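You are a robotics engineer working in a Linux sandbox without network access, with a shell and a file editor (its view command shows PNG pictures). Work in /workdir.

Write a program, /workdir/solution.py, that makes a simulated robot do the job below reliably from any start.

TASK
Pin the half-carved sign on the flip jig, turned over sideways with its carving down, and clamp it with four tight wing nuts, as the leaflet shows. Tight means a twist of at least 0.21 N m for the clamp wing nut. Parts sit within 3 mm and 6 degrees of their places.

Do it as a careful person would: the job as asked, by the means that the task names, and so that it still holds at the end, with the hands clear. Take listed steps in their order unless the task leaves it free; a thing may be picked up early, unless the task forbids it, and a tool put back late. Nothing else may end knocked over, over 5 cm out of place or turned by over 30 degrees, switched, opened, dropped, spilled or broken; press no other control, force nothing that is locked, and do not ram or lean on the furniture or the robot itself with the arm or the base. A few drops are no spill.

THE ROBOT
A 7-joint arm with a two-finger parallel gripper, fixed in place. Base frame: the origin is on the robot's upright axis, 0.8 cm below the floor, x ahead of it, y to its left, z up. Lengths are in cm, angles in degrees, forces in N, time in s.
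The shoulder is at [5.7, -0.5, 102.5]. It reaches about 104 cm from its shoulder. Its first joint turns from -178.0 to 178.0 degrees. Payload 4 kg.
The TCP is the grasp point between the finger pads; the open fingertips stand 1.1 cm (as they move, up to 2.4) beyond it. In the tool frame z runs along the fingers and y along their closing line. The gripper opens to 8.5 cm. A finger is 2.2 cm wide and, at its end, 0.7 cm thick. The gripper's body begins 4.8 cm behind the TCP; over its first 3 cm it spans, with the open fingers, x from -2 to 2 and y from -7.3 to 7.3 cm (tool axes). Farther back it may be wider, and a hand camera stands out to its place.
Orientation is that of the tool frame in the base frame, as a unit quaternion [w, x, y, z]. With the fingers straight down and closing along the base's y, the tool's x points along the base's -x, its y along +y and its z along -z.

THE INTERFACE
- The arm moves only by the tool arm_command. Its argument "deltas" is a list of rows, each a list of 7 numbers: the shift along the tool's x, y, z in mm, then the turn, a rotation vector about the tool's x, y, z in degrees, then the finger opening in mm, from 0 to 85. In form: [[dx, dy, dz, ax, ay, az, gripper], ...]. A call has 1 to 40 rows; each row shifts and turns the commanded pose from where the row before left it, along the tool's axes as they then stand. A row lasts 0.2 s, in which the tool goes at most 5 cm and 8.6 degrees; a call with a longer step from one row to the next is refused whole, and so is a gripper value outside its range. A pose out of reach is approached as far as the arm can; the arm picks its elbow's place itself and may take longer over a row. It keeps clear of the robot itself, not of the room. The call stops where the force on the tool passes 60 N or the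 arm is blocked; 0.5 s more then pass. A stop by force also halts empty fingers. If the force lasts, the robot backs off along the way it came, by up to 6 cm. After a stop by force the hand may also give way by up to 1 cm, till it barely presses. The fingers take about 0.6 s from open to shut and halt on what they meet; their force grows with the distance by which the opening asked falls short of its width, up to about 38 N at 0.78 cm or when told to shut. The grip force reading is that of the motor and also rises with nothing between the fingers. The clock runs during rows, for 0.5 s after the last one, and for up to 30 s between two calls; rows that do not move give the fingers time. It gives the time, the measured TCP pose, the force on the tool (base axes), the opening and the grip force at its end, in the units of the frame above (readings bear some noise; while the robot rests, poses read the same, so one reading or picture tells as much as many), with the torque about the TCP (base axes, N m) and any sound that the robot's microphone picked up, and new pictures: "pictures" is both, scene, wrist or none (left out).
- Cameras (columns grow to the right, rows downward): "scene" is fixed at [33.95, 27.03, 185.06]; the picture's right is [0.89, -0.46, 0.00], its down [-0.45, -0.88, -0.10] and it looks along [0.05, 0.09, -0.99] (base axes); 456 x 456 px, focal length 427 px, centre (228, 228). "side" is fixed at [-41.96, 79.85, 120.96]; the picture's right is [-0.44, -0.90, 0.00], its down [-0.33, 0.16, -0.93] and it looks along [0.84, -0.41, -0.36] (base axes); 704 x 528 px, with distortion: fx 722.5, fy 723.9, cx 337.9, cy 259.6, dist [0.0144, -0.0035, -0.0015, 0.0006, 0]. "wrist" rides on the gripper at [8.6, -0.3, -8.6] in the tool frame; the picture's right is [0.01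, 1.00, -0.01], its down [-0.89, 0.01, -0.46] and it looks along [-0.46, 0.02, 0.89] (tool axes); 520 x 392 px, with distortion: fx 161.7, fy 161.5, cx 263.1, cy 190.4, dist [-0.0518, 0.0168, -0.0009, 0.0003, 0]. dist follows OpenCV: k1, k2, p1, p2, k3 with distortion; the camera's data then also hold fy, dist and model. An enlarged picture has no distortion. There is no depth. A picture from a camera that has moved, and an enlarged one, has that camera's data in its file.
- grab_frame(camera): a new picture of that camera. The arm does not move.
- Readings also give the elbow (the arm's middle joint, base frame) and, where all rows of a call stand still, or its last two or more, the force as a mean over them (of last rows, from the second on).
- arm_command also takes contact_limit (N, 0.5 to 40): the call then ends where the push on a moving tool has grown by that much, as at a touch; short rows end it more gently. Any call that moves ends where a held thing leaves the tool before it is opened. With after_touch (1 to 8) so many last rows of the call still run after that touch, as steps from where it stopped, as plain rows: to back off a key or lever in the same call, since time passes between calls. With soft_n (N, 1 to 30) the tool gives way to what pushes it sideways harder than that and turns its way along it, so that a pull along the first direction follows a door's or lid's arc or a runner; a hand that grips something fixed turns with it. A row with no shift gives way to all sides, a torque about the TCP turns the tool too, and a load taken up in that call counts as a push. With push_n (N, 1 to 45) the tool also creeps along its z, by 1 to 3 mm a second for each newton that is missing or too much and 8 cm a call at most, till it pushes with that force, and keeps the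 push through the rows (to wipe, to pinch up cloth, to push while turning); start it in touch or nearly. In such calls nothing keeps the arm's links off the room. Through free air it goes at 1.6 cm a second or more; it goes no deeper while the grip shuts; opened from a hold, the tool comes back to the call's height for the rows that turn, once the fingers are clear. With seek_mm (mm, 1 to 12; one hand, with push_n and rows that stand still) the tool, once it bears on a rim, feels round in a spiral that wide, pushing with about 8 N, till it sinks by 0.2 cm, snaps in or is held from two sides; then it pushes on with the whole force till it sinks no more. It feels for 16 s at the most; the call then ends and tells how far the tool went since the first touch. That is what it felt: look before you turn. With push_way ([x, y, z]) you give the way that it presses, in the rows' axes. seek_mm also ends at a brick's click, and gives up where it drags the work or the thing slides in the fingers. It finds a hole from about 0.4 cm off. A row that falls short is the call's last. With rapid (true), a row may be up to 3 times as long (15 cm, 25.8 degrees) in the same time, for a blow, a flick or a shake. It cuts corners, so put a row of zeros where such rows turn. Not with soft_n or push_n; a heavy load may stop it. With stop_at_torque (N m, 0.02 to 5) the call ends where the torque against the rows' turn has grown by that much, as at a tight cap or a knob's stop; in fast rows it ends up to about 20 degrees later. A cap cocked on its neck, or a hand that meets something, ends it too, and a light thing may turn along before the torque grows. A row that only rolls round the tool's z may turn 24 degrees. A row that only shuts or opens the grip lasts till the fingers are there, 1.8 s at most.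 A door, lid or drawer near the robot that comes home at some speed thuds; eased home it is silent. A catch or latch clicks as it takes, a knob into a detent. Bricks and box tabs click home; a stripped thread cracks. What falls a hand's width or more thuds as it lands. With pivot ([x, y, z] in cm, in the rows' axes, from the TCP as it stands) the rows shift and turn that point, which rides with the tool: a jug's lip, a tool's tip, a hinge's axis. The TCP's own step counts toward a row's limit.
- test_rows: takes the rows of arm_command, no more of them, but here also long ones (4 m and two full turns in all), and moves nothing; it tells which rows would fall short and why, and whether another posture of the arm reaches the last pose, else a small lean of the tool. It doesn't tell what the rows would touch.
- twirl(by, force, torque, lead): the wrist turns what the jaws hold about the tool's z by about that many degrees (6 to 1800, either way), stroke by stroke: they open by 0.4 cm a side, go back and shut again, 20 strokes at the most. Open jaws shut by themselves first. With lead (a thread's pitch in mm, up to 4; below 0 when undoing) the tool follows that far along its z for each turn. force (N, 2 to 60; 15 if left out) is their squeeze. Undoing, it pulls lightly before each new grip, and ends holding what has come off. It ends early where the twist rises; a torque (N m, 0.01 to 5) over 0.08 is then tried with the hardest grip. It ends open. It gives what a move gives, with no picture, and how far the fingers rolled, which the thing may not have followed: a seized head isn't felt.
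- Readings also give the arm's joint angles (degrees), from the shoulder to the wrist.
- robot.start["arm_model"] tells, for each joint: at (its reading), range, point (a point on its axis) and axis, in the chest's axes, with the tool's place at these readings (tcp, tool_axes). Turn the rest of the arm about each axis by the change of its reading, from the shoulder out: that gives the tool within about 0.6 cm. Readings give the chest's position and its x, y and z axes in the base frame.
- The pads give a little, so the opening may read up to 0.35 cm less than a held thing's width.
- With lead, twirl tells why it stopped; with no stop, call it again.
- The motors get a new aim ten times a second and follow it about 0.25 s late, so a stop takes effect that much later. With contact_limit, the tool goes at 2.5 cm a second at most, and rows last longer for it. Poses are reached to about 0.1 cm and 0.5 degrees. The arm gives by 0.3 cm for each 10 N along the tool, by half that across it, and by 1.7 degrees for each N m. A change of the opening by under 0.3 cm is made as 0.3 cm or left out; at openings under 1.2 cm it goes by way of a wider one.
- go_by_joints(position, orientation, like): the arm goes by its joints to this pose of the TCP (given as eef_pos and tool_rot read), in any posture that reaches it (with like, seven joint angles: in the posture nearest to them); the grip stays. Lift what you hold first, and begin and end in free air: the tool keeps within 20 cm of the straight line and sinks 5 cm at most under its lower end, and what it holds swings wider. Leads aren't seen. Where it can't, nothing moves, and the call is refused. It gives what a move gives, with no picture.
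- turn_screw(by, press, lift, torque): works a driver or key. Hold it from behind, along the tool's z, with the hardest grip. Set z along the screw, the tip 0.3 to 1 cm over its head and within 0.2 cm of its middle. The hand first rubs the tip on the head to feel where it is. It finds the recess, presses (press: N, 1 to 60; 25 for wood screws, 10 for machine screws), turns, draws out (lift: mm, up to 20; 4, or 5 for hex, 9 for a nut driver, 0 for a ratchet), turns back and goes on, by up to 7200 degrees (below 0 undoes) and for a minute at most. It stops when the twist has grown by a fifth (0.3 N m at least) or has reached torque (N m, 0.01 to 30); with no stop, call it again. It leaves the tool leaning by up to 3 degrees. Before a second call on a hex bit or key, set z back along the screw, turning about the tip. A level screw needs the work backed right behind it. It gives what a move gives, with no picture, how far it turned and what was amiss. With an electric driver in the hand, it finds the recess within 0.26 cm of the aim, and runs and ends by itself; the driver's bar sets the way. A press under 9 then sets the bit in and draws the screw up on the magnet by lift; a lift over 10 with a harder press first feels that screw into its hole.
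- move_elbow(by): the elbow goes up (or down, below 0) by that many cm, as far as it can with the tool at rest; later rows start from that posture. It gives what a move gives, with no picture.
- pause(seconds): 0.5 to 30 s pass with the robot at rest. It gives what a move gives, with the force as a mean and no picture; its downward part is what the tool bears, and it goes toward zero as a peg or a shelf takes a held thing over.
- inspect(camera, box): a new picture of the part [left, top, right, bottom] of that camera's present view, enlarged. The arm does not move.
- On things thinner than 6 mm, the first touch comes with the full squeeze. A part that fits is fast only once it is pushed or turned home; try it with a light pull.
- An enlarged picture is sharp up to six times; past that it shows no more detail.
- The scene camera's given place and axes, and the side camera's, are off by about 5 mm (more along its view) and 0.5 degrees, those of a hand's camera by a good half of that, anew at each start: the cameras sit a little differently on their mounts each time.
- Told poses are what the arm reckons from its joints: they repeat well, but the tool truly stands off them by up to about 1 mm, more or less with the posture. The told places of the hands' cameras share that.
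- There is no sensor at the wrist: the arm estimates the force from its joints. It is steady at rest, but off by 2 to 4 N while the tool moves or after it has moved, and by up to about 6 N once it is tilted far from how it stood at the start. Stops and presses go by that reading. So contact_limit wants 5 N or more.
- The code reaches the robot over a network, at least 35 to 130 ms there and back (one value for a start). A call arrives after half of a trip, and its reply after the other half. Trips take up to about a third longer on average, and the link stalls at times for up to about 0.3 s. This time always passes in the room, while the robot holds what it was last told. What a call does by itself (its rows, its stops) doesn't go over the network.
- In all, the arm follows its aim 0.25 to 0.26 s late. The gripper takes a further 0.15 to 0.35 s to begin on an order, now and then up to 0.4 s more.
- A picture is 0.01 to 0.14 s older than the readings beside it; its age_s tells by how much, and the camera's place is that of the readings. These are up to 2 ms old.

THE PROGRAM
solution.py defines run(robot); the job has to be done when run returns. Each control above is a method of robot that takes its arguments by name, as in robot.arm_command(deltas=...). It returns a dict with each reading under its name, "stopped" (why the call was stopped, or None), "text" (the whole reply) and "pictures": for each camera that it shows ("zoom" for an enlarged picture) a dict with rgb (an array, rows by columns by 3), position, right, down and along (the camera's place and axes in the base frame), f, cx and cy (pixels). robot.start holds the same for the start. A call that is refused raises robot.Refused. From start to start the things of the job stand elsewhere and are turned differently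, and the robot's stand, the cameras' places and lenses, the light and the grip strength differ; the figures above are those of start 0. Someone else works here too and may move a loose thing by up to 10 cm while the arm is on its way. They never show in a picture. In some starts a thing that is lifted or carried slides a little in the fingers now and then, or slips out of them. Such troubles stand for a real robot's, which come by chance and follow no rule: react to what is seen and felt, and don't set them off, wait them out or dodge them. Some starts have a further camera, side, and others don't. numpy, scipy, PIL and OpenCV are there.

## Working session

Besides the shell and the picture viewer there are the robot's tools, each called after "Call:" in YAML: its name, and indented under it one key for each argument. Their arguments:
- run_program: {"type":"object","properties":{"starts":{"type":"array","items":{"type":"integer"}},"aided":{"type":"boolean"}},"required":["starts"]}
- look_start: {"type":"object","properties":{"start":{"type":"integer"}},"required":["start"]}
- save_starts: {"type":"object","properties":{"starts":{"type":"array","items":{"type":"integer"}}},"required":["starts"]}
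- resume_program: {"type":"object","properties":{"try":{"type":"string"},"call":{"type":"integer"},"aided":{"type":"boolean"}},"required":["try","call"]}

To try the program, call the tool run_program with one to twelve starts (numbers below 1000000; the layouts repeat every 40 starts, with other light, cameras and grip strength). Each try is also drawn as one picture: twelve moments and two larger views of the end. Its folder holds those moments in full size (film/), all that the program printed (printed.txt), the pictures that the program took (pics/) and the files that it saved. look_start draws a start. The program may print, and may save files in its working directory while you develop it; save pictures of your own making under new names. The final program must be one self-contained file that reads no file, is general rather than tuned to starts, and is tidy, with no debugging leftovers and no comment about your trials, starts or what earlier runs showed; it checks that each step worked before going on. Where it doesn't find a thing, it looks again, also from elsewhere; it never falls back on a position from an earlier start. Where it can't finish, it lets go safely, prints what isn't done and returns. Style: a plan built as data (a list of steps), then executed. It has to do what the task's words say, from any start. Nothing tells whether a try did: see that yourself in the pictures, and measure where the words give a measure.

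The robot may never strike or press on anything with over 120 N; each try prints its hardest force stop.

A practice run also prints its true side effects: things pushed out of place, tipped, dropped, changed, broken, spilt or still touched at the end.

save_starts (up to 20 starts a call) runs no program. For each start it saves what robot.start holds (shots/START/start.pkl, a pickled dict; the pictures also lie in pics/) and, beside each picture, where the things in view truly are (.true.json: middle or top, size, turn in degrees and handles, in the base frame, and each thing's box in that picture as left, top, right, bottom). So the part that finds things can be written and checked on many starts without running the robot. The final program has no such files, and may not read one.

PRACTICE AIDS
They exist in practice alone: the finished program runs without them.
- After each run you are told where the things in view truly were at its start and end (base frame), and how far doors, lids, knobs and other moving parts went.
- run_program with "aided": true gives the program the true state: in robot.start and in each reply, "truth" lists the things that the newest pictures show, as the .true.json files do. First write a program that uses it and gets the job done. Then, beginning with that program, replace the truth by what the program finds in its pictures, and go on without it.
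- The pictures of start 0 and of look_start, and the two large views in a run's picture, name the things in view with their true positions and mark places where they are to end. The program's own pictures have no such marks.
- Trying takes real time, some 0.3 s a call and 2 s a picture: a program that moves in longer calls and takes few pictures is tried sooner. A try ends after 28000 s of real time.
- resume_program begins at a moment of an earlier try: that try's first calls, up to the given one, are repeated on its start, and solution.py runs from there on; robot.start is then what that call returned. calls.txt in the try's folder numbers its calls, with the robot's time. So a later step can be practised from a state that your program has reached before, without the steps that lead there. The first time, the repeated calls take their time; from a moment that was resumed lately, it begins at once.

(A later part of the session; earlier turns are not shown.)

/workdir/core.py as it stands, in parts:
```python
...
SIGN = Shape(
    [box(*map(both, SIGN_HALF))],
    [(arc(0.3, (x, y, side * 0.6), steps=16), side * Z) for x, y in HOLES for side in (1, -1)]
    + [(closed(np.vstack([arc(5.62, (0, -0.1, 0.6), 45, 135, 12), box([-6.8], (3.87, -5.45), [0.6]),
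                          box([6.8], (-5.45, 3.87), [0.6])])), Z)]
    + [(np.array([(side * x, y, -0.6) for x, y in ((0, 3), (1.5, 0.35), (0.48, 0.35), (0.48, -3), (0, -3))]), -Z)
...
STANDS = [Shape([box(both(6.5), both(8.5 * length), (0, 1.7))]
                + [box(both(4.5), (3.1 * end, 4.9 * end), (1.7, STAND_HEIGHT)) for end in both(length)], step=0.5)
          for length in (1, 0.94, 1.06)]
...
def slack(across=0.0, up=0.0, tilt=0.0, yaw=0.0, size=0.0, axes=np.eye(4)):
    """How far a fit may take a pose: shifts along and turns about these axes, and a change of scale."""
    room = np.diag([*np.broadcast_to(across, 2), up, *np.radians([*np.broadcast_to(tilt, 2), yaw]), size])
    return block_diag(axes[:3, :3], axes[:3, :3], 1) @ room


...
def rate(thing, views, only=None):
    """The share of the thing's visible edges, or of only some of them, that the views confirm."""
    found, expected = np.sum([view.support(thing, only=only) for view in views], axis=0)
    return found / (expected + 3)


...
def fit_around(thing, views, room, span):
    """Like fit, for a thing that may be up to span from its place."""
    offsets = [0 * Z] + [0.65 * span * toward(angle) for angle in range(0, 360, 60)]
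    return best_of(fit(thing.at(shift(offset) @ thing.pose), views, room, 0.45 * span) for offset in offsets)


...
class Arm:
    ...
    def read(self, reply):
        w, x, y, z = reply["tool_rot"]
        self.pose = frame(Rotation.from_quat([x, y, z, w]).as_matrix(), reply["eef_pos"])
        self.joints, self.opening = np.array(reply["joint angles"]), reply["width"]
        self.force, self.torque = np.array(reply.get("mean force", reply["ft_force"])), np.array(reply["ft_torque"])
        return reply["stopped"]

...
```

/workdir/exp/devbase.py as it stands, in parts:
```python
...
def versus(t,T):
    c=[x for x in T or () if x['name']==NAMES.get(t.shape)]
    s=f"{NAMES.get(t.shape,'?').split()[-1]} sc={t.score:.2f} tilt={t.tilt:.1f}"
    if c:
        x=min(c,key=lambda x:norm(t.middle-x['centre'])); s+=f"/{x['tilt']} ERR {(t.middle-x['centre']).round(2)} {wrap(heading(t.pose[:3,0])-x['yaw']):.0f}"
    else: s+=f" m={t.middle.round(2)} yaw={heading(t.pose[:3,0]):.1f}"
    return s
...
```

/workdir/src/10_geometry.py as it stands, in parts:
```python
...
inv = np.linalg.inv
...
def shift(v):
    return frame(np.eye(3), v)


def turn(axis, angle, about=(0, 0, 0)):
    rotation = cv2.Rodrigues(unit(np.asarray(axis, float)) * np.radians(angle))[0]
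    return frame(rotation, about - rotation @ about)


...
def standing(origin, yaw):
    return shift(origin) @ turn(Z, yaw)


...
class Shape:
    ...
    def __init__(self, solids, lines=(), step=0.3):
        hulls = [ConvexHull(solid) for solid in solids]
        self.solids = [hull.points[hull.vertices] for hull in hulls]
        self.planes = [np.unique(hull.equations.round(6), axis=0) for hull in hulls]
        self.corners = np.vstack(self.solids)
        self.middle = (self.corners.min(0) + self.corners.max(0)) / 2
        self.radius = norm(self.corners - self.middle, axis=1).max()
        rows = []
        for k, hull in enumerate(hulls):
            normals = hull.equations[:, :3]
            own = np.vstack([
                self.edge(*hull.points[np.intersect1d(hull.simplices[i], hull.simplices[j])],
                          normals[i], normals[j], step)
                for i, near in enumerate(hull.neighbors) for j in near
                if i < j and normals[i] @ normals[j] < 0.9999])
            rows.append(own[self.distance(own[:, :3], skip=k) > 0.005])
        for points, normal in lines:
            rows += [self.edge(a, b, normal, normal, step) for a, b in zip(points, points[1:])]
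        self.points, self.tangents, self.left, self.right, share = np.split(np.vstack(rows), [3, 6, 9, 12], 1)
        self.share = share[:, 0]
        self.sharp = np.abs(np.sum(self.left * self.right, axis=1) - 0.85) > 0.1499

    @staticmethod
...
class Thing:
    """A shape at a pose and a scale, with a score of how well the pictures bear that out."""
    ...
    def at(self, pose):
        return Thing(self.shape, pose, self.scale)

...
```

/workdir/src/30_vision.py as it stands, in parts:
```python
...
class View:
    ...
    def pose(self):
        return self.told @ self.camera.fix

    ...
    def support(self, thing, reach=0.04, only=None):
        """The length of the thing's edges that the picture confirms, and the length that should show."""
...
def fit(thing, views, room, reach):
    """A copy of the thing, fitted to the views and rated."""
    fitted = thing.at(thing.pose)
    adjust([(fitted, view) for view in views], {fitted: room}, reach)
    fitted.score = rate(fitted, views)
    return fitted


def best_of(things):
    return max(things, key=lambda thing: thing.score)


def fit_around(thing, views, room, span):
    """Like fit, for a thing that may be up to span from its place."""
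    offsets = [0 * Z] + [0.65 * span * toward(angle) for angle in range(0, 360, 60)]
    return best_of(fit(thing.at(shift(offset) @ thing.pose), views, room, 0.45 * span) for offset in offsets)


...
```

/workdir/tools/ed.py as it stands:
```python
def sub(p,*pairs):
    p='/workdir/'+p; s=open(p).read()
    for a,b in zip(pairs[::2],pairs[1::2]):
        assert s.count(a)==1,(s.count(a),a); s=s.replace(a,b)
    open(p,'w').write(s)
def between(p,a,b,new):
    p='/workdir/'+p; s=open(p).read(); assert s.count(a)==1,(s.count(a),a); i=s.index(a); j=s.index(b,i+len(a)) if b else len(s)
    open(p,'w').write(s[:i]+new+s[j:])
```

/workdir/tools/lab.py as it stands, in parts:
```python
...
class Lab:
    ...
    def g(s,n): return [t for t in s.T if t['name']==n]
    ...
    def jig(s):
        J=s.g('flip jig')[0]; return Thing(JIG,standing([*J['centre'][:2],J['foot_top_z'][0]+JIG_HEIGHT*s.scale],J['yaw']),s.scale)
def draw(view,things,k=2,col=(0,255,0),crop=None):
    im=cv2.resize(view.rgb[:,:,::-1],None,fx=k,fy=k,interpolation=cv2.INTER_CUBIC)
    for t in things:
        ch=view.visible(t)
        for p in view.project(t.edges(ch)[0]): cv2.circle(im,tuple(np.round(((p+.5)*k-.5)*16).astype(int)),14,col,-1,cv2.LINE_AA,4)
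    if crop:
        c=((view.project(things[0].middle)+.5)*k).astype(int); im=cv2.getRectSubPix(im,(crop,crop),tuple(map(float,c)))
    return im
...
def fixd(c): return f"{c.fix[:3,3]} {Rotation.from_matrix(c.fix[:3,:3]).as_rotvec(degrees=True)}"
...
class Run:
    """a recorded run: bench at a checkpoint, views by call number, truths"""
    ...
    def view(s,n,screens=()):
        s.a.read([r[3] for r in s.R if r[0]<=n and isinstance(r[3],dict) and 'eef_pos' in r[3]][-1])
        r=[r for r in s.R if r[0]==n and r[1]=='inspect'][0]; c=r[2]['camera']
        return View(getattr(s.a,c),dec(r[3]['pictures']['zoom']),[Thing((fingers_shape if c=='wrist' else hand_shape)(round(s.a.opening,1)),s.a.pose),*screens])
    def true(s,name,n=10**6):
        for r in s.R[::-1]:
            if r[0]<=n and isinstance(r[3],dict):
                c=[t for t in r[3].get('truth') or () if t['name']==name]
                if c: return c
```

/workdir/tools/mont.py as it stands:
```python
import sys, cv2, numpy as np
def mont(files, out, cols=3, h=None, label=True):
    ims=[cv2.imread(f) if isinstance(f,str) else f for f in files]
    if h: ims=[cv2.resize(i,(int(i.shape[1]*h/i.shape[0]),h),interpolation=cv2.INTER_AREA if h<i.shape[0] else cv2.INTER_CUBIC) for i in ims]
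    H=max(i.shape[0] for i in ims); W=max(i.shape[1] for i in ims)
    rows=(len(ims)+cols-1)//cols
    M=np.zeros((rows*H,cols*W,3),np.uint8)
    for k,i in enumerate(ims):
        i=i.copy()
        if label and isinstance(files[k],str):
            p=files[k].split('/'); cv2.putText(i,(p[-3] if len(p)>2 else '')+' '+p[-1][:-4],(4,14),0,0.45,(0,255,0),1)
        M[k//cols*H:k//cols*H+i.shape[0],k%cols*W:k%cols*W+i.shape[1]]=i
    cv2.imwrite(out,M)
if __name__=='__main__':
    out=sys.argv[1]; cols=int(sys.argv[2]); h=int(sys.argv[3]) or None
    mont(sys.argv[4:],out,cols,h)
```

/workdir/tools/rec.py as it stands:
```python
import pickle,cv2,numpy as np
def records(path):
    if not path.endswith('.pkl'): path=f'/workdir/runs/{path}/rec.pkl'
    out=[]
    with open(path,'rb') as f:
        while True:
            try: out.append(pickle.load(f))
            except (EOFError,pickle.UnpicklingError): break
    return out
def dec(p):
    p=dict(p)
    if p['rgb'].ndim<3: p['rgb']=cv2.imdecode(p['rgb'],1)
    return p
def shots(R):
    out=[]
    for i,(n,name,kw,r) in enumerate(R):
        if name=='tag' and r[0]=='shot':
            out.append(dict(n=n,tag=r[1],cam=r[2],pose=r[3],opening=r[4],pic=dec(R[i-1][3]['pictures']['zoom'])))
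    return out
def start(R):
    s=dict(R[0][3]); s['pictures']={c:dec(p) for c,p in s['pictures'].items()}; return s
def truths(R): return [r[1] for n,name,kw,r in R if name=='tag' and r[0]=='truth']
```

Call:
run_program:
  starts: [19,16,10,2,5,3]
  aided: true

```text
start 19: the program ran to its end; ended at 309 s after 191 calls; force stops 0; side effects: none; picture: runs/020_start19/film.png
truly, at the start (base frame, cm): flip jig middle [28.9, 46.0, 77.9], turned 137.0 degrees; half-carved sign middle [4.8, 55.2, 80.4], turned 71.0 degrees; dowel pin middle [40.2, 25.8, 76.2], turned 17.0 degrees; dowel pin middle [48.0, 20.7, 76.2], turned 85.0 degrees; toe clamp middle [52.4, 39.5, 76.4], turned -18.0 degrees; toe clamp middle [56.6, 17.2, 74.6], turned -42.0 degrees; toe clamp middle [54.8, 49.8, 74.6], turned -128.0 degrees; toe clamp middle [52.0, 27.9, 76.4], turned 92.0 degrees; clamp wing nut middle [39.9, 22.6, 76.0], turned 84.0 degrees; clamp wing nut middle [35.4, 25.3, 76.0], turned -151.0 degrees; clamp wing nut middle [63.1, 27.5, 74.3], turned -122.0 degrees; clamp wing nut middle [60.3, 33.5, 76.0], turned -127.0 degrees; clamp board middle [50.0, 32.3, 74.5], turned -33.0 degrees
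truly, at the end (base frame, cm): flip jig middle [29.3, 45.8, 77.9], turned 136.0 degrees; half-carved sign middle [29.3, 45.8, 80.0], turned -44.0 degrees; dowel pin middle [34.0, 50.8, 80.0], turned 22.0 degrees; dowel pin middle [24.6, 40.9, 80.0], turned 123.0 degrees; toe clamp middle [52.4, 39.5, 76.4], turned -18.0 degrees; toe clamp middle [56.6, 17.2, 74.6], turned -42.0 degrees; toe clamp middle [54.8, 49.8, 74.6], turned -128.0 degrees; toe clamp middle [52.0, 27.9, 76.4], turned 92.0 degrees; clamp wing nut middle [39.9, 22.6, 76.0], turned 84.0 degrees; clamp wing nut middle [35.4, 25.3, 76.0], turned -151.0 degrees; clamp wing nut middle [63.1, 27.5, 74.3], turned -122.0 degrees; clamp wing nut middle [60.3, 33.5, 76.0], turned -127.0 degrees; clamp board middle [50.0, 32.3, 74.5], turned -33.0 degrees; batten board middle [5.6, 56.5, 76.7], turned -45.0 degrees; leaflet middle [46.4, 74.1, 86.9], turned -41.0 degrees

start 16: the program crashed; ended at 117 s after 97 calls; force stops 1, the hardest at 60 N; side effects: none; picture: runs/020_start16/film.png
truly, at the start (base frame, cm): flip jig middle [39.3, 31.3, 77.6], turned 109.0 degrees; half-carved sign middle [19.9, 50.6, 80.0], turned -43.0 degrees; dowel pin middle [48.5, 9.3, 75.9], turned -58.0 degrees; dowel pin middle [53.5, 2.0, 75.9], turned 59.0 degrees; toe clamp middle [58.4, 18.5, 76.1], turned -165.0 degrees; toe clamp middle [64.8, 0.3, 74.4], turned 117.0 degrees; toe clamp middle [77.2, 8.6, 74.7], turned -143.0 degrees; toe clamp middle [57.0, 5.1, 76.1], turned 49.0 degrees; clamp wing nut middle [51.8, 11.7, 75.8], turned 8.0 degrees; clamp wing nut middle [48.4, 5.4, 75.8], turned 38.0 degrees; clamp wing nut middle [53.6, -6.6, 74.1], turned -8.0 degrees;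 clamp wing nut middle [72.1, 1.1, 74.1], turned 99.0 degrees; clamp board middle [59.5, 11.5, 74.3], turned -55.0 degrees
truly, at the end (base frame, cm): flip jig middle [39.3, 31.3, 77.6], turned 109.0 degrees; half-carved sign middle [19.9, 50.6, 80.0], turned -43.0 degrees; dowel pin middle [33.2, 29.2, 80.0], turned -32.0 degrees; dowel pin middle [53.5, 2.0, 75.9], turned 59.0 degrees; toe clamp middle [58.4, 18.5, 76.1], turned -165.0 degrees; toe clamp middle [64.8, 0.3, 74.4], turned 117.0 degrees; toe clamp middle [77.2, 8.6, 74.7], turned -143.0 degrees; toe clamp middle [57.0, 5.1, 76.1], turned 49.0 degrees; clamp wing nut middle [51.8, 11.7, 75.8], turned 8.0 degrees; clamp wing nut middle [48.4, 5.4, 75.8], turned 38.0 degrees; clamp wing nut middle [53.6, -6.6, 74.1], turned -8.0 degrees; clamp wing nut middle [72.1, 1.1, 74.1], turned 99.0 degrees; batten board middle [21.6, 50.3, 76.4], turned -49.0 degrees; clamp board middle [59.5, 11.5, 74.3], turned -55.0 degrees
Traceback (most recent call last):
  File "solution.py", line 1746, in run
    DEBUG('proud',fit_pin(b,hole)); checkpoint(b,'pin')
                  ~~~~~~~^^^^^^^^
  File "solution.py", line 1374, in fit_pin
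    raise Trouble("a pin isn't home in its hole")
<run_path>.Trouble: a pin isn't home in its hole

start 10: the program ran to its end; ended at 338 s after 201 calls; force stops 0; side effects: none; picture: runs/020_start10/film.png
truly, at the start (base frame, cm): flip jig middle [38.1, 41.7, 77.9], turned -39.0 degrees; half-carved sign middle [8.3, 55.2, 79.7], turned -176.0 degrees; dowel pin middle [48.0, 22.4, 76.2], turned 127.0 degrees; dowel pin middle [55.4, 16.9, 76.2], turned -10.0 degrees; toe clamp middle [56.8, 24.0, 76.3], turned 151.0 degrees; toe clamp middle [69.6, 26.5, 76.3], turned 50.0 degrees; toe clamp middle [64.9, 36.7, 76.3], turned 138.0 degrees; toe clamp middle [68.8, 17.0, 74.6], turned 54.0 degrees; clamp wing nut middle [44.3, 17.8, 74.3], turned 142.0 degrees; clamp wing nut middle [49.8, 19.9, 76.0], turned 3.0 degrees; clamp wing nut middle [74.7, 27.5, 74.3], turned -140.0 degrees; clamp wing nut middle [60.3, 11.7, 74.3], turned 92.0 degrees; batten board middle [10.5, 54.8, 76.3], turned -56.0 degrees
truly, at the end (base frame, cm): flip jig middle [38.1, 41.7, 77.9], turned -38.0 degrees; half-carved sign middle [38.2, 41.8, 79.9], turned 142.0 degrees; dowel pin middle [34.0, 36.5, 80.0], turned -145.0 degrees; dowel pin middle [42.4, 47.1, 79.9], turned 35.0 degrees; toe clamp middle [56.8, 24.0, 76.3], turned 151.0 degrees; toe clamp middle [69.6, 26.5, 76.3], turned 50.0 degrees; toe clamp middle [64.9, 36.7, 76.3], turned 138.0 degrees; toe clamp middle [68.8, 17.0, 74.6], turned 54.0 degrees; clamp wing nut middle [44.3, 17.8, 74.3], turned 142.0 degrees; clamp wing nut middle [49.8, 19.9, 76.0], turned 3.0 degrees; clamp wing nut middle [74.7, 27.5, 74.3], turned -140.0 degrees; clamp wing nut middle [60.3,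 11.7, 74.3], turned 92.0 degrees; clamp board middle [58.1, 28.3, 74.5], turned -37.0 degrees; batten board middle [10.5, 54.8, 76.3], turned -56.0 degrees; leaflet middle [63.4, 64.8, 86.9], turned -42.0 degrees

start 2: the program crashed; ended at 104 s after 89 calls; force stops 1, the hardest at 60 N; side effects: none; picture: runs/020_start2/film.png
truly, at the start (base frame, cm): flip jig middle [42.6, 46.7, 78.2], turned -50.0 degrees; half-carved sign middle [22.7, 56.4, 80.1], turned -16.0 degrees; dowel pin middle [49.6, 23.3, 76.5], turned 3.0 degrees; dowel pin middle [56.7, 17.4, 76.5], turned -148.0 degrees; toe clamp middle [53.8, 36.0, 76.7], turned 60.0 degrees; toe clamp middle [60.2, 14.3, 76.7], turned 19.0 degrees; toe clamp middle [64.4, 37.1, 76.7], turned -89.0 degrees; toe clamp middle [66.5, 26.3, 76.7], turned -136.0 degrees; clamp wing nut middle [52.6, 21.5, 76.4], turned 78.0 degrees; clamp wing nut middle [47.9, 26.4, 76.4], turned -174.0 degrees; clamp wing nut middle [68.4, 18.4, 74.6], turned -173.0 degrees; clamp wing nut middle [73.3, 23.6, 74.6], turned 29.0 degrees; batten board middle [23.3, 59.0, 76.8], turned -35.0 degrees
truly, at the end (base frame, cm): flip jig middle [42.6, 46.7, 78.2], turned -50.0 degrees; half-carved sign middle [22.7, 56.4, 80.1], turned -16.0 degrees; dowel pin middle [47.8, 51.1, 81.1], turned 32.0 degrees; dowel pin middle [56.7, 17.4, 76.5], turned -148.0 degrees; toe clamp middle [53.8, 36.0, 76.7], turned 60.0 degrees; toe clamp middle [60.2, 14.3, 76.7], turned 19.0 degrees; toe clamp middle [64.4, 37.1, 76.7], turned -89.0 degrees; toe clamp middle [66.5, 26.3, 76.7], turned -136.0 degrees; clamp wing nut middle [52.6, 21.5, 76.4], turned 78.0 degrees; clamp wing nut middle [47.9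, 26.4, 76.4], turned -174.0 degrees; clamp wing nut middle [68.4, 18.4, 74.6], turned -173.0 degrees; clamp wing nut middle [73.3, 23.6, 74.6], turned 29.0 degrees; leaflet middle [63.3, 64.0, 87.2], turned -50.0 degrees; batten board middle [23.3, 59.0, 76.8], turned -35.0 degrees; clamp board middle [60.0, 28.6, 74.8], turned -40.0 degrees
Traceback (most recent call last):
  File "solution.py", line 1746, in run
    DEBUG('proud',fit_pin(b,hole)); checkpoint(b,'pin')
                  ~~~~~~~^^^^^^^^
  File "solution.py", line 1372, in fit_pin
    proud = press_home(bench, bench.fitted[PIN, hole].to_base(PIN_LENGTH * Z), PIN_DEPTH)
  File "solution.py", line 1343, in press_home
    go(bench, shift((most + 0.4) * Z) @ pose)
    ~~^^^^^^^^^^^^^^^^^^^^^^^^^^^^^^^^^^^^^^^
  File "solution.py", line 1072, in go
    return arm.move(goal)
           ~~~~~~~~^^^^^^
  File "solution.py", line 697, in move
    raise Trouble(f"the arm was stopped ({stopped})")
<run_path>.Trouble: the arm was stopped (stopped in row 1: the held thing left the tool; the commanded pose is now the measured one)

start 5: the program ran to its end; ended at 257 s after 168 calls; force stops 0; side effects: none; picture: runs/020_start5/film.png
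truly, at the start (base frame, cm): flip jig middle [35.7, 40.3, 77.6], turned -50.0 degrees; half-carved sign middle [13.4, 59.7, 79.9], turned 117.0 degrees; dowel pin middle [39.6, 18.4, 75.8], turned 38.0 degrees; dowel pin middle [44.9, 10.4, 75.8], turned 34.0 degrees; toe clamp middle [52.2, 30.0, 76.0], turned -160.0 degrees; toe clamp middle [58.6, 23.3, 76.0], turned -1.0 degrees; toe clamp middle [66.0, 36.0, 74.2], turned 130.0 degrees; toe clamp middle [58.0, 13.4, 76.0], turned -28.0 degrees; clamp wing nut middle [40.4, 14.0, 75.6], turned 128.0 degrees; clamp wing nut middle [47.3, 17.1, 75.6], turned 87.0 degrees; clamp wing nut middle [51.8, 6.1, 73.8], turned 58.0 degrees; clamp wing nut middle [45.4, 6.3, 75.6], turned 162.0 degrees; clamp board middle [51.6, 20.5, 74.0], turned -57.0 degrees
truly, at the end (base frame, cm): flip jig middle [35.7, 40.3, 77.6], turned -50.0 degrees; half-carved sign middle [35.7, 40.3, 79.7], turned -50.0 degrees; dowel pin middle [41.1, 44.8, 79.7], turned 56.0 degrees; dowel pin middle [30.4, 35.8, 79.7], turned 79.0 degrees; toe clamp middle [52.2, 30.0, 76.0], turned -160.0 degrees; toe clamp middle [58.6, 23.3, 76.0], turned -1.0 degrees; toe clamp middle [66.0, 36.0, 74.2], turned 130.0 degrees; toe clamp middle [58.0, 13.4, 76.0], turned -28.0 degrees; clamp wing nut middle [40.4, 14.0, 75.6], turned 128.0 degrees; clamp wing nut middle [47.3, 17.1, 75.6], turned 87.0 degrees; clamp wing nut middle [51.8, 6.1, 73.8], turned 58.0 degrees; clamp wing nut middle [45.4, 6.3, 75.6], turned 162.0 degrees; clamp board middle [51.6, 20.5, 74.0], turned -57.0 degrees; leaflet middle [57.4, 62.5, 86.4], turned -60.0 degrees; batten board middle [15.0, 60.8, 76.2], turned -48.0 degrees

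start 3: the program crashed; ended at 278 s after 178 calls; force stops 0; side effects: flip sign is still touched; picture: runs/020_start3/film.png
truly, at the start (base frame, cm): flip jig middle [52.3, 42.4, 78.0], turned -44.0 degrees; half-carved sign middle [43.8, 66.0, 79.7], turned 29.0 degrees; dowel pin middle [56.5, 18.3, 76.3], turned -14.0 degrees; dowel pin middle [61.5, 10.6, 76.3], turned 103.0 degrees; toe clamp middle [62.5, 27.3, 76.5], turned -93.0 degrees; toe clamp middle [86.2, 15.6, 74.8], turned 28.0 degrees; toe clamp middle [73.1, 28.9, 76.5], turned -106.0 degrees; toe clamp middle [76.6, 16.6, 76.5], turned 117.0 degrees; clamp wing nut middle [66.7, 19.4, 76.2], turned 154.0 degrees; clamp wing nut middle [55.7, 14.4, 76.2], turned -62.0 degrees; clamp wing nut middle [72.5, 6.2, 74.4], turned -169.0 degrees; clamp wing nut middle [66.6, 14.4, 76.2], turned -163.0 degrees; clamp board middle [68.0, 20.3, 74.6], turned -57.0 degrees
truly, at the end (base frame, cm): flip jig middle [52.3, 42.4, 78.0], turned -44.0 degrees; half-carved sign middle [52.2, 42.4, 83.1], turned 136.0 degrees; dowel pin middle [47.7, 37.6, 80.1], turned 14.0 degrees; dowel pin middle [57.1, 47.2, 80.1], turned 134.0 degrees; toe clamp middle [62.5, 27.3, 76.5], turned -93.0 degrees; toe clamp middle [86.2, 15.6, 74.8], turned 28.0 degrees; toe clamp middle [73.1, 28.9, 76.5], turned -106.0 degrees; toe clamp middle [76.6, 16.6, 76.5], turned 117.0 degrees; clamp wing nut middle [66.7, 19.4, 76.2], turned 154.0 degrees; clamp wing nut middle [55.7, 14.4, 76.2], turned -62.0 degrees; clamp wing nut middle [72.5, 6.2, 74.4], turned -169.0 degrees; clamp wing nut middle [66.6, 14.4, 76.2], turned -163.0 degrees; clamp board middle [68.0, 20.3, 74.6], turned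 -57.0 degrees; leaflet middle [80.8, 49.3, 87.0], turned -55.0 degrees; batten board middle [45.0, 64.9, 76.4], turned -68.0 degrees
Traceback (most recent call last):
  File "solution.py", line 1747, in run
    fit_sign(b); checkpoint(b,'sign'); report(b,SIGN,JIG,PIN)
    ~~~~~~~~^^^
  File "solution.py", line 1662, in fit_sign
    thread_sign(bench)
    ~~~~~~~~~~~^^^^^^^
  File "solution.py", line 1640, in thread_sign
    raise Trouble("there is no room to lower the sign in this grasp")
<run_path>.Trouble: there is no room to lower the sign in this grasp
```

```bash
cd /workdir && for s in 19 10 5 3; do echo == $s; grep "#" runs/020_start$s/log.txt | grep -v "STATE\|TRUE pin\|TRUE jig" | sed 's/ cam .*//; s/  */ /g; s/# //' | cut -c1-110 | tr '\n' ';'; echo; done; for s in 16 2; do echo == $s; tail -n 19 runs/020_start$s/log.txt | sed 's/  */ /g; s/ q \[[^]]*\]//; s/t=[0-9./]*//' | cut -c1-150; done
```

```text
== 19
[83] proud -0.03;[119] proud -0.03;[120] plan 26 False 39.1 103.5;[125] CHECK sign sc=0.84 tilt=0.1/0 ERR [-0.04 -0.01 0.14] 0;[125] CHECK board sc=0.28 tilt=0.0/0 ERR [ 0.52 0.4 -0.33] 180;[126] plan 26 False 0.11 0.34;[130] pinch 1.95 2.58;[134] sign [0.83 0.9 ] moved [-0.02 0.22 -0.1 ] [-0.42 -0.82 -0.24];[134] CHECK sign sc=0.00 tilt=25.2/25 ERR [-0.08 0.02 0.15] 0;[140] down 1.67 2.58 [ 3.9 2.7 15.6];[144] plan 26 True 30.26 129.95;[149] CHECK sign sc=0.79 tilt=0.1/0 ERR [-0.12 -0.05 0.11] -0;[149] CHECK board sc=0.29 tilt=0.0/0 ERR [ 0.58 0.44 -0.34] 180;[150] plan 26 True 0.55 0.22;[154] pinch 2.01 2.58;[158] sign [0.9 0.93] moved [ 0.11 0.2 -0.1 ] [-0.2 0.58 0.47];[158] CHECK sign sc=0.00 tilt=25.5/25 ERR [-0.05 0.01 0.13] -0;[165] jig [0.86 0.76] [ 0.4 -0.08 0. ];[165] sign [0.84 0.82] moved [-0.01 -0.15 0.11] [ 0.3 -0.39 -0.33];[173] jig [0.86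 0.75] [0. 0.01 0. ];[173] sign [0.85 0.79] moved [-0.04 0. -0. ] [-0. 0.11 -0.08];[179] jig [0.86 0.78] [0. 0. 0.];[179] sign [0.85 0.75] moved [ 0.02 -0.01 0.01] [ 0.09 -0.01 0.06];[180] lift 0.48 0;[190] proud -0.02;[191] TRUE sign [29.3, 45.8, 80.0] -44.0 180 in jig [0.04 0.1 0.62];
== 10
[88] proud -0.07;[119] proud -0.03;[120] plan 18 False 18.74 74.3;[125] CHECK sign sc=0.69 tilt=0.1/0 ERR [0.42 0.46 0.22] -0;[125] CHECK board sc=0.36 tilt=0.0/0 ERR [ 0.04 0.12 -0.04] 179;[126] plan 26 False 0.55 179.91;[132] CHECK sign sc=0.61 tilt=0.3/0 ERR [0.41 0.49 0.13] -0;[132] CHECK board sc=0.34 tilt=0.0/0 ERR [ 0.02 2.88 -0.05] 60;[133] plan 18 False 1.25 176.31;[139] CHECK sign sc=0.69 tilt=0.3/0 ERR [0.41 0.48 0.16] -0;[139] CHECK board sc=0.34 tilt=0.0/0 ERR [ 0.02 2.88 -0.05] 60;[140] plan 18 False 0.07 0.14;[144] pinch 1.67 2.09;[147] sign [0.88 0.77] moved [ 0.01 -0.15 -0.14] [-0.61 -0.38 -0.37];[147] CHECK sign sc=0.00 tilt=17.9/18 ERR [0.35 0.43 0.22] -0;[151] down 1.52 2.09 [-0.4 -0.7 5.3];[155] plan 26 True 23.31 129.86;[160] CHECK sign sc=0.63 tilt=0.4/0 ERR [0.38 0.47 0.33] 0;[160] CHECK board sc=0.28 tilt=0.0/0 ERR [ 1.55 2.81 -0.02] 91;[161] plan 26 True 0.87 0.46;[165] pinch 2.01 2.56;[169] sign [0.91 0.84] moved [-0. 0.12 -0.02] [-0.38 -0.57 -0.15];[169] CHECK sign sc=0.00 tilt=25.7/26 ERR [0.47 0.41 0.36] 0;[175] jig [0.58 0.76] [0.21 0.32 0. ];[175] sign [0.96 0.76] moved [ 1. -0.2 0.8] [0.01 0.83 0.07];[182] jig [0.81 0.72] [0.21 0.27 0. ];[182] sign [0.96 0.77] moved [-0.01 0.01 -0.01] [ 0.08 -0.15 -0.02];[189] jig [0.79 0.72] [0. 0. 0.];[189] sign [0.96 0.76] moved [-0. 0.02 -0.01] [-0. 0.12 -0.02];[190] lift 1.96 0;[200] proud -0.07;[201] TRUE sign [38.2, 41.8, 79.9] 142.0 180 in jig [-0.01 -0.62 0.55];
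== 5
[89] proud -0.07;[124] proud -0.08;[125] plan 26 True 18.18 64.34;[130] CHECK sign sc=0.63 tilt=179.8/0 ERR [0.05 0.17 0.14] 180;[130] CHECK board sc=0.40 tilt=0.0/0 ERR [ 0.06 0.16 -0.41] 180;[131] plan 26 True 0.08 0.12;[135] pinch 1.95 2.61;[139] sign [0.76 0.87] moved [-0.3 -0.17 -0.13] [ 0.01 -0.28 -1.54];[139] CHECK sign sc=0.00 tilt=154.6/25 ERR [0.01 0.24 0.2 ] -180;[145] jig [0.79 0.47] [0.27 0.27 0. ];[145] sign [0.8 0.76] moved [-0.61 -0.04 0.1 ] [-0.45 -0.08 -0.08];[149] jig [0.82 0.44] [ 0. -0.01 0. ];[149] sign [0.81 0.66] moved [-0.01 0.04 0.02] [-0.13 0.17 -0.06];[154] jig [0.82 0.44] [0. 0. 0.];[154] sign [0.8 0.73] moved [0.02 0.02 0.01] [ 0.16 -0.17 0.09];[156] lift 0.1 0;[167] proud -0.07;[168] TRUE sign [35.7, 40.3, 79.7] -50.0 0 in jig [ 0.05 -0.31 0.66];
== 3
[91] proud -0.19;[127] proud -0.19;[128] plan 12 False 20.02 112.73;[133] CHECK sign sc=0.79 tilt=0.2/0 ERR [0.11 0.08 0.02] 0;[133] CHECK board sc=0.45 tilt=0.0/0 ERR [-1.04 -0.6 0.14] -180;[134] plan 12 False 0.61 0.3;[138] pinch 1.6 1.77;[141] sign [0.88 0.82] moved [ 0.02 0.4 -0.28] [ 0.4 -0.61 0.74];[141] CHECK sign sc=0.00 tilt=11.6/12 ERR [ 0.15 -0.08 0.39] -1;[145] down 1.27 1.49 [-0.9 0.1 3.7];[149] plan 12 True 25.05 82.71;[153] CHECK sign sc=0.83 tilt=0.2/0 ERR [ 0.11 -0.01 0.14] -0;[153] CHECK board sc=0.39 tilt=0.0/0 ERR [-0.54 -0.34 0.16] -180;[154] plan 6 True 0.4 6.62;[158] pinch 1.36 1.49;[161] sign [0.88 0.9 ] moved [ 0.01 0.35 -0.16] [ 0.13 -0.19 0.29];[161] CHECK sign sc=0.00 tilt=6.8/7 ERR [ 0.09 -0.09 0.33] -1;[166] jig [0.74 0.76] [-0.01 0.03 0. ];[166] sign [0.85 0.78] moved [ 0.36 -0.41 1.05] [-0.11 -0.27 2.17];[172] jig [0.75 0.74] [ 0.01 -0. 0. ];[172] sign [0.83 0.82] moved [-0.02 -0. -0.01] [-0.06 0.16 -0.08];[176] jig [0.73 0.77] [0. 0. 0.];[176] sign [0.82 0.83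] moved [-0. 0.01 0.01] [0.05 0.02 0.02];
== 16
[79] . arm 8 {'push_n': 20}  [33.22, 29.16, 82.37] F [-1.7, -2.8, 19.1] M [-0.24, 0.42, 0.33] w 0.56 
[80] . arm 8 {'push_n': 30}  [33.34, 29.28, 81.89] F [-3.0, -2.8, 28.4] M [-0.13, 0.13, 0.16] w 0.56 
[81] . arm 8 {'push_n': 38}  [33.36, 29.28, 81.39] F [-1.5, -1.7, 0.4] M [0.2, -0.09, 0.01] w 0.56 stopped in row 5: the force on the tool passed its 
[82] . arm 8 {'push_n': 19.0}  [33.36, 29.28, 81.39] F [-4.5, -5.2, 20.5] M [0.05, 0.04, 0.0] w 0.56 {'stops so far': '1, the hardest at 60 N'}
[83] . arm 8 {'push_n': 6}  [33.36, 29.28, 81.39] F [-2.4, -2.7, 6.8] M [0.14, -0.04, 0.01] w 0.56 {'stops so far': '1, the hardest at 60 N'}
[84] . arm 2  [33.35, 29.27, 81.4] F [-1.4, -0.7, 0.4] M [0.08, -0.07, 0.05] w 1.81 {'stops so far': '1, the hardest at 60 N'}
[85] . arm 4  [33.37, 29.23, 84.66] F [0.9, -0.1, 0.0] M [-0.09, 0.32, 0.05] w 1.81 {'stops so far': '1, the hardest at 60 N'}
[86] . arm 2  [33.37, 29.24, 84.64] F [0.9, -0.1, -0.3] M [-0.09, 0.32, 0.05] w 0.0 {'stops so far': '1, the hardest at 60 N'}
[87] . arm 1  [33.25, 29.27, 85.67] F [1.8, -0.4, 0.5] M [-0.01, 0.35, -0.04] w 0.0 {'stops so far': '1, the hardest at 60 N'}
[88] . arm 11 {'contact_limit': 7}  [33.28, 29.22, 84.52] F [0.1, 0.1, 0.5] M [-0.03, 0.19, 0.1] w 0.0 stopped in row 8: the force on the tool changed
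[89] . arm 8 {'push_n': 10}  [33.29, 29.22, 84.48] F [-1.2, -2.0, 10.2] M [-0.05, 0.22, 0.1] w 0.0 {'stops so far': '1, the hardest at 60 N'}
[90] . arm 8 {'push_n': 20}  [33.31, 29.26, 84.44] F [-1.5, -4.4, 19.6] M [-0.11, 0.2, 0.09] w 0.0 {'stops so far': '1, the hardest at 60 N'}
[91] . arm 8 {'push_n': 30}  [33.31, 29.25, 84.43] F [-3.0, -5.4, 30.3] M [-0.12, 0.24, 0.09] w 0.0 {'stops so far': '1, the hardest at 60 N'}
[92] . arm 8 {'push_n': 38}  [33.3, 29.25, 84.4] F [-4.1, -6.8, 36.9] M [-0.12, 0.27, 0.08] w 0.0 {'stops so far': '1, the hardest at 60 N'}
[93] . arm 8 {'push_n': 45}  [33.27, 29.18, 84.38] F [-5.3, -6.9, 45.2] M [-0.09, 0.25, 0.09] w 0.0 {'stops so far': '1, the hardest at 60 N'}
[94] . arm 8 {'push_n': 45}  [33.24, 29.16, 84.33] F [-3.2, -5.1, 44.1] M [-0.1, 0.23, 0.11] w 0.0 {'stops so far': '1, the hardest at 60 N'}
[95] . arm 8 {'push_n': 22.5}  [33.24, 29.15, 84.33] F [0.0, -0.7, 21.7] M [-0.05, 0.11, 0.1] w 0.0 {'stops so far': '1, the hardest at 60 N'}
[96] . arm 8 {'push_n': 6}  [33.18, 29.1, 84.34] F [1.6, 0.8, 6.3] M [0.07, 0.17, 0.15] w 0.0 {'stops so far': '1, the hardest at 60 N'}
[97] . arm 2  [33.07, 28.91, 86.98] F [1.9, -0.3, 0.1] M [-0.01, 0.28, 0.13] w 0.0 {'stops so far': '1, the hardest at 60 N'}
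== 2
[69] . arm 3 {'contact_limit': 7}  [49.6, 23.26, 78.8] F [2.6, 1.7, 0.8] M [-0.29, 0.57, 0.17] w 1.94 
[70] . arm 2  [49.6, 23.27, 78.79] F [2.6, 1.9, 0.8] M [-0.31, 0.56, 0.2] w 0.61 
[71] . arm 5  [49.56, 23.34, 81.39] F [0.8, 1.2, 0.8] M [-0.28, 0.17, -0.15] w 0.61 
[72] . arm 4  [49.64, 23.32, 90.54] F [-0.2, -0.4, -0.7] M [0.08, -0.01, -0.07] w 0.61 
[73] . arm 10  [47.61, 51.03, 90.47] F [1.2, 0.6, 1.3] M [-0.17, 0.15, 0.06] w 0.61 
[74] . arm 2  [47.67, 50.97, 85.99] F [0.1, 0.4, 0.7] M [0.05, 0.02, 0.06] w 0.61 
[77] . arm 3  [47.65, 50.97, 84.69] F [0.0, 1.3, -0.5] M [-0.12, 0.17, 0.09] w 0.61 
[78] . arm 1  [47.79, 50.99, 84.2] F [-0.1, 0.1, -1.0] M [-0.03, 0.07, 0.09] w 0.61 
[79] . arm 10 {'push_n': 14}  [47.75, 50.99, 83.73] F [-4.6, -4.8, 13.6] M [-0.11, 0.01, -0.01] w 0.61 
[80] . arm 8 {'push_n': 10}  [47.74, 50.99, 83.72] F [-2.9, -4.1, 10.6] M [-0.06, -0.07, -0.01] w 0.61 
[81] . arm 8 {'push_n': 20}  [47.74, 50.95, 83.42] F [-4.8, -5.7, 20.4] M [-0.18, -0.08, 0.18] w 0.61 
[82] . arm 8 {'push_n': 30}  [47.81, 51.1, 83.16] F [-4.8, -5.6, 29.0] M [-0.18, -0.12, 0.18] w 0.61 
[83] . arm 8 {'push_n': 38}  [47.91, 51.27, 82.12] F [-2.3, -1.6, 2.3] M [-0.22, -0.01, 0.05] w 0.61 stopped in row 8: the force on the tool passed it
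[84] . arm 8 {'push_n': 19.0}  [47.9, 51.27, 82.12] F [-6.4, -7.0, 18.6] M [-0.44, 0.12, 0.04] w 0.61 {'stops so far': '1, the hardest at 60 N'}
[85] . arm 8 {'push_n': 6}  [47.9, 51.26, 82.13] F [-1.7, 0.8, 6.7] M [-0.24, -0.02, 0.01] w 0.61 {'stops so far': '1, the hardest at 60 N'}
[86] . arm 2  [47.9, 51.26, 82.14] F [-0.8, 1.6, -0.1] M [-0.21, -0.09, 0.02] w 1.79 {'stops so far': '1, the hardest at 60 N'}
[87] . arm 4  [47.86, 51.14, 85.25] F [-0.7, 1.0, 1.0] M [-0.08, -0.12, -0.12] w 1.79 {'stops so far': '1, the hardest at 60 N'}
[88] . arm 2  [47.87, 51.2, 85.45] F [0.1, 0.3, 3.7] M [-0.05, 0.08, 0.08] w 0.0 {'stops so far': '1, the hardest at 60 N'}
[89] . arm 1  [47.65, 50.97, 86.34] F [2.0, 1.2, -0.3] M [-0.07, 0.3, -0.05] w 0.0 stopped in row 1: the held thing left the tool; the commanded pose 
```

```bash
cd /workdir && cat > /tmp/t5.py <<'E'
exec(open('/workdir/tools/lab.py').read())
ims=[]
for st in (10,5,19,3,16,2):
    r=Run(f'020_start{st}',0); b=r.b; a=r.a
    ns=[x[0] for x in r.R if x[1]=='inspect' and x[2]['camera']=='scene']
    v=r.view(ns[2]); T=r.true('flip jig',40)[0]
    f=fit_around(b.jig,[v],slack(.5,0,0,1),1); g=fit_around(b.jig,[v],slack(2,2,.3,2),1)
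    print(st,ns[:4],'jig err',b.jig.middle-T['centre'],'s',round(b.scale-T['size'][1]/28,3),T['size'],'rate',round(rate(b.jig,[v]),2),'refit',round(f.score,2),f.origin-b.jig.origin,round(g.score,2),g.origin-b.jig.origin,'fix',fixd(a.scene))
    if st in(10,5): ims.append(draw(v,[b.jig],1))
    if st==10:
        v=r.view(188); ims.append(draw(v,[b.jig],1))
mont(ims,'view/m.png',3,456)
E
python3 /tmp/t5.py
```

```text
10 [4, 5, 6, 24] jig err [ 0.079  0.019 -0.05 ] s 0.001 [20.4, 28.6, 8.5] rate 0.6 refit 0.85 [0.424 0.537 0.   ] 0.88 [0.411 0.525 0.002] fix [ 0.611  0.226 -0.651] [-0.071 -0.209  0.24 ]
5 [5, 6, 7, 25] jig err [-0.072  0.012 -0.111] s -0.003 [21.3, 29.8, 8.9] rate 0.66 refit 0.86 [0.274 0.233 0.   ] 0.88 [0.242 0.217 0.135] fix [-0.386 -0.343 -1.281] [ 0.006 -0.431 -0.235]
19 [4, 5, 6, 24] jig err [ 0.077  0.004 -0.041] s 0.0 [20.7, 29.0, 8.6] rate 0.87 refit 0.87 [-0.005 -0.007  0.   ] 0.87 [-0.013 -0.006  0.021] fix [-0.841 -0.071  0.923] [-0.075 -0.347 -0.632]
3 [3, 4, 5, 23] jig err [ 0.077 -0.089  0.136] s -0.0 [20.5, 28.6, 8.5] rate 0.79 refit 0.79 [0.002 0.003 0.   ] 0.79 [-0.003  0.003  0.027] fix [-0.129 -1.163 -0.304] [0.067 0.076 0.438]
16 [3, 4, 5, 23] jig err [ 0.068  0.014 -0.104] s 0.003 [19.7, 27.5, 8.2] rate 0.83 refit 0.83 [-0.003 -0.002  0.   ] 0.83 [-0.004 -0.003 -0.012] fix [ 0.364  0.278 -0.102] [-0.239  0.132  0.021]
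2 [4, 5, 6, 24] jig err [-0.044  0.006  0.038] s -0.004 [20.4, 28.5, 8.5] rate 0.87 refit 0.87 [0.001 0.    0.   ] 0.87 [0.003 0.001 0.01 ] fix [ 0.874 -0.726 -0.264] [0.145 0.059 0.102]
```

View /workdir/view/m.png

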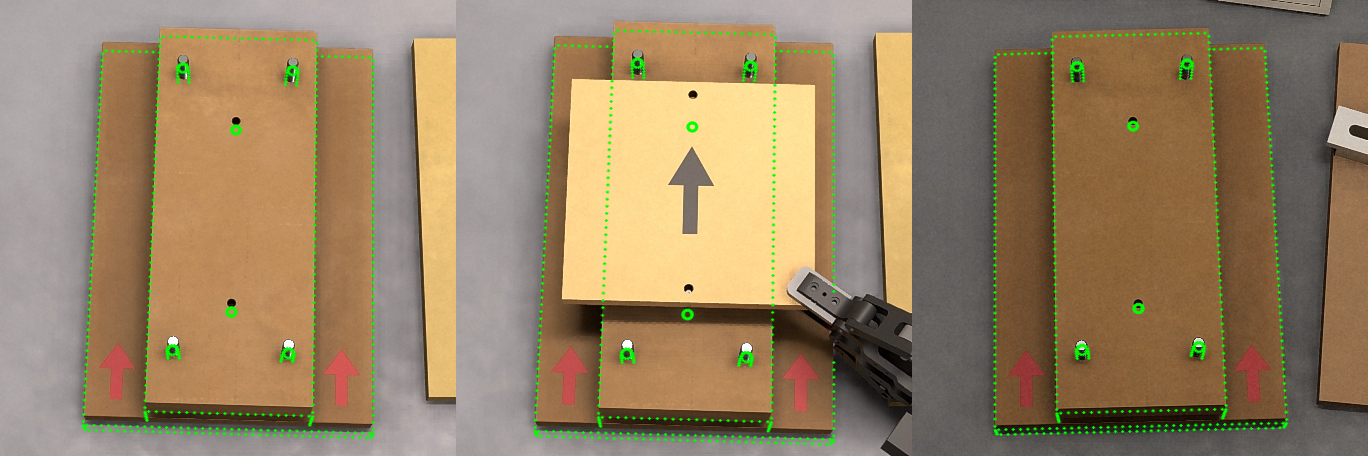

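```bash
cd /workdir && python3 - <<'E'
import sys; sys.path.append('/workdir/tools')
from ed import *
sub('src/30_vision.py','''    return best_of(fit(thing.at(shift(offset) @ thing.pose), views, room, 0.45 * span) for offset in offsets)
''','''    best = best_of(fit(thing.at(shift(offset) @ thing.pose), views, room, 0.45 * span) for offset in offsets)
    return best_of([best, fit_around(best, views, room, span / 2)]) if span > 0.7 else best
''')
sub('src/10_geometry.py','''        self.sharp = np.abs(np.sum(self.left * self.right, axis=1) - 0.85) > 0.1499
''','''        flatness = np.sum(self.left * self.right, axis=1)
        self.drawn = flatness > 0.9999
        self.sharp = self.drawn | (flatness < 0.7)
''')
E
cat > /tmp/t5.py <<'E'
exec(open('/workdir/tools/lab.py').read())
ims=[]
for st,ns in ((10,(125,132,160)),(5,(130,)),(19,(125,149)),(3,(133,153))):
    r=Run(f'020_start{st}',0); b=r.b; a=r.a
    sc=[x[0] for x in r.R if x[1]=='inspect' and x[2]['camera']=='scene']; v=r.view(sc[2])
    seen=fit_around(b.jig,[v],slack(2,2,.3,2),3); a.scene.fix=inv(v.told)@b.jig.pose@inv(seen.pose)@v.pose
    v=r.view([n for n in sc if n<=[x[0] for x in r.R if x[1]=='tag'][0]][-1])
    C=[fit_around(b.sign.at(b.sign.pose@turn(Z,y)@turn(Y,f)),[v],slack(1,.3,0,3),1) for f in (0,180) for y in (0,90,180,270)]
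    print(st,round(seen.score,2),[f'{c.tilt:.0f}:{c.score:.2f}/{rate(c,[v],SIGN.drawn):.2f}' for c in C])
    for n in ns:
        T=r.true('half-carved sign',n)[0]; S=Thing(SIGN,standing(T['centre'],T['yaw']),b.scale); V=[r.view(n-1),r.view(n)]; S=fit(S,V,slack(.3,.3,0,1),.3)
        for v in V: v.screens+=[S,b.jig]
        T=r.true('batten board')[0]; t=best_of(fit_around(Thing(sh,standing([*T['centre'][:2],b.level],T['yaw']),T['size'][0]/13),V,slack(.3,0,0,1,.02),.5) for sh in STANDS)
        print('   ',n,T['size'],versus(t,[T]),[np.round(v.support(t)) for v in V])
        if n in(125,132,130,133,160): ims.append(draw(V[1],[t],1))
mont(ims,'view/m.png',3,300)
E
python3 /tmp/t5.py
```

```text
10 0.88 ['0:0.95/0.93', '0:0.42/0.28', '0:0.79/0.53', '0:0.39/0.13', '180:0.83/0.31', '180:0.58/0.18', '180:0.82/0.29', '180:0.57/0.17']
    125 [12.9, 17.7, 5.4] board sc=0.55 tilt=0.0/0 ERR [-0.    0.05 -0.03] 0 [array([ 66., 165.]), array([107., 147.])]
    132 [12.9, 17.7, 5.4] board sc=0.45 tilt=0.0/0 ERR [ 0.06  0.08 -0.03] 0 [array([ 47., 165.]), array([ 93., 143.])]
    160 [12.9, 17.7, 5.4] board sc=0.63 tilt=0.0/0 ERR [-0.03  0.06 -0.03] 0 [array([115., 170.]), array([ 91., 153.])]
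5 0.89 ['180:0.74/0.32', '180:0.50/0.15', '180:0.73/0.29', '180:0.50/0.13', '0:0.86/0.92', '0:0.38/0.02', '0:0.72/0.50', '0:0.38/0.02']
    130 [13.4, 18.4, 6.1] board sc=0.52 tilt=0.0/0 ERR [-0.01 -0.02 -0.35] 1 [array([ 70., 165.]), array([107., 171.])]
19 0.88 ['0:0.85/0.92', '0:0.35/0.04', '0:0.69/0.49', '0:0.37/0.25', '180:0.71/0.31', '180:0.47/0.13', '180:0.70/0.27', '180:0.47/0.11']
    125 [13.6, 16.0, 6.2] board sc=0.29 tilt=0.0/0 ERR [ 0.33  0.2  -0.32] 0 [array([ 16., 132.]), array([ 63., 141.])]
    149 [13.6, 16.0, 6.2] board sc=0.27 tilt=0.0/0 ERR [ 0.42  0.1  -0.29] -0 [array([ 23., 132.]), array([ 46., 117.])]
3 0.8 ['0:0.88/0.95', '0:0.41/0.21', '0:0.73/0.51', '0:0.41/0.21', '180:0.75/0.32', '180:0.45/0.08', '180:0.74/0.29', '180:0.47/0.14']
    133 [12.9, 17.8, 5.3] board sc=0.48 tilt=0.0/0 ERR [-0.11 -0.24  0.15] 0 [array([ 79., 165.]), array([ 59., 121.])]
    153 [12.9, 17.8, 5.3] board sc=0.45 tilt=0.0/0 ERR [ 0.06 -0.13  0.18] 0 [array([ 61., 165.]), array([ 71., 124.])]
```

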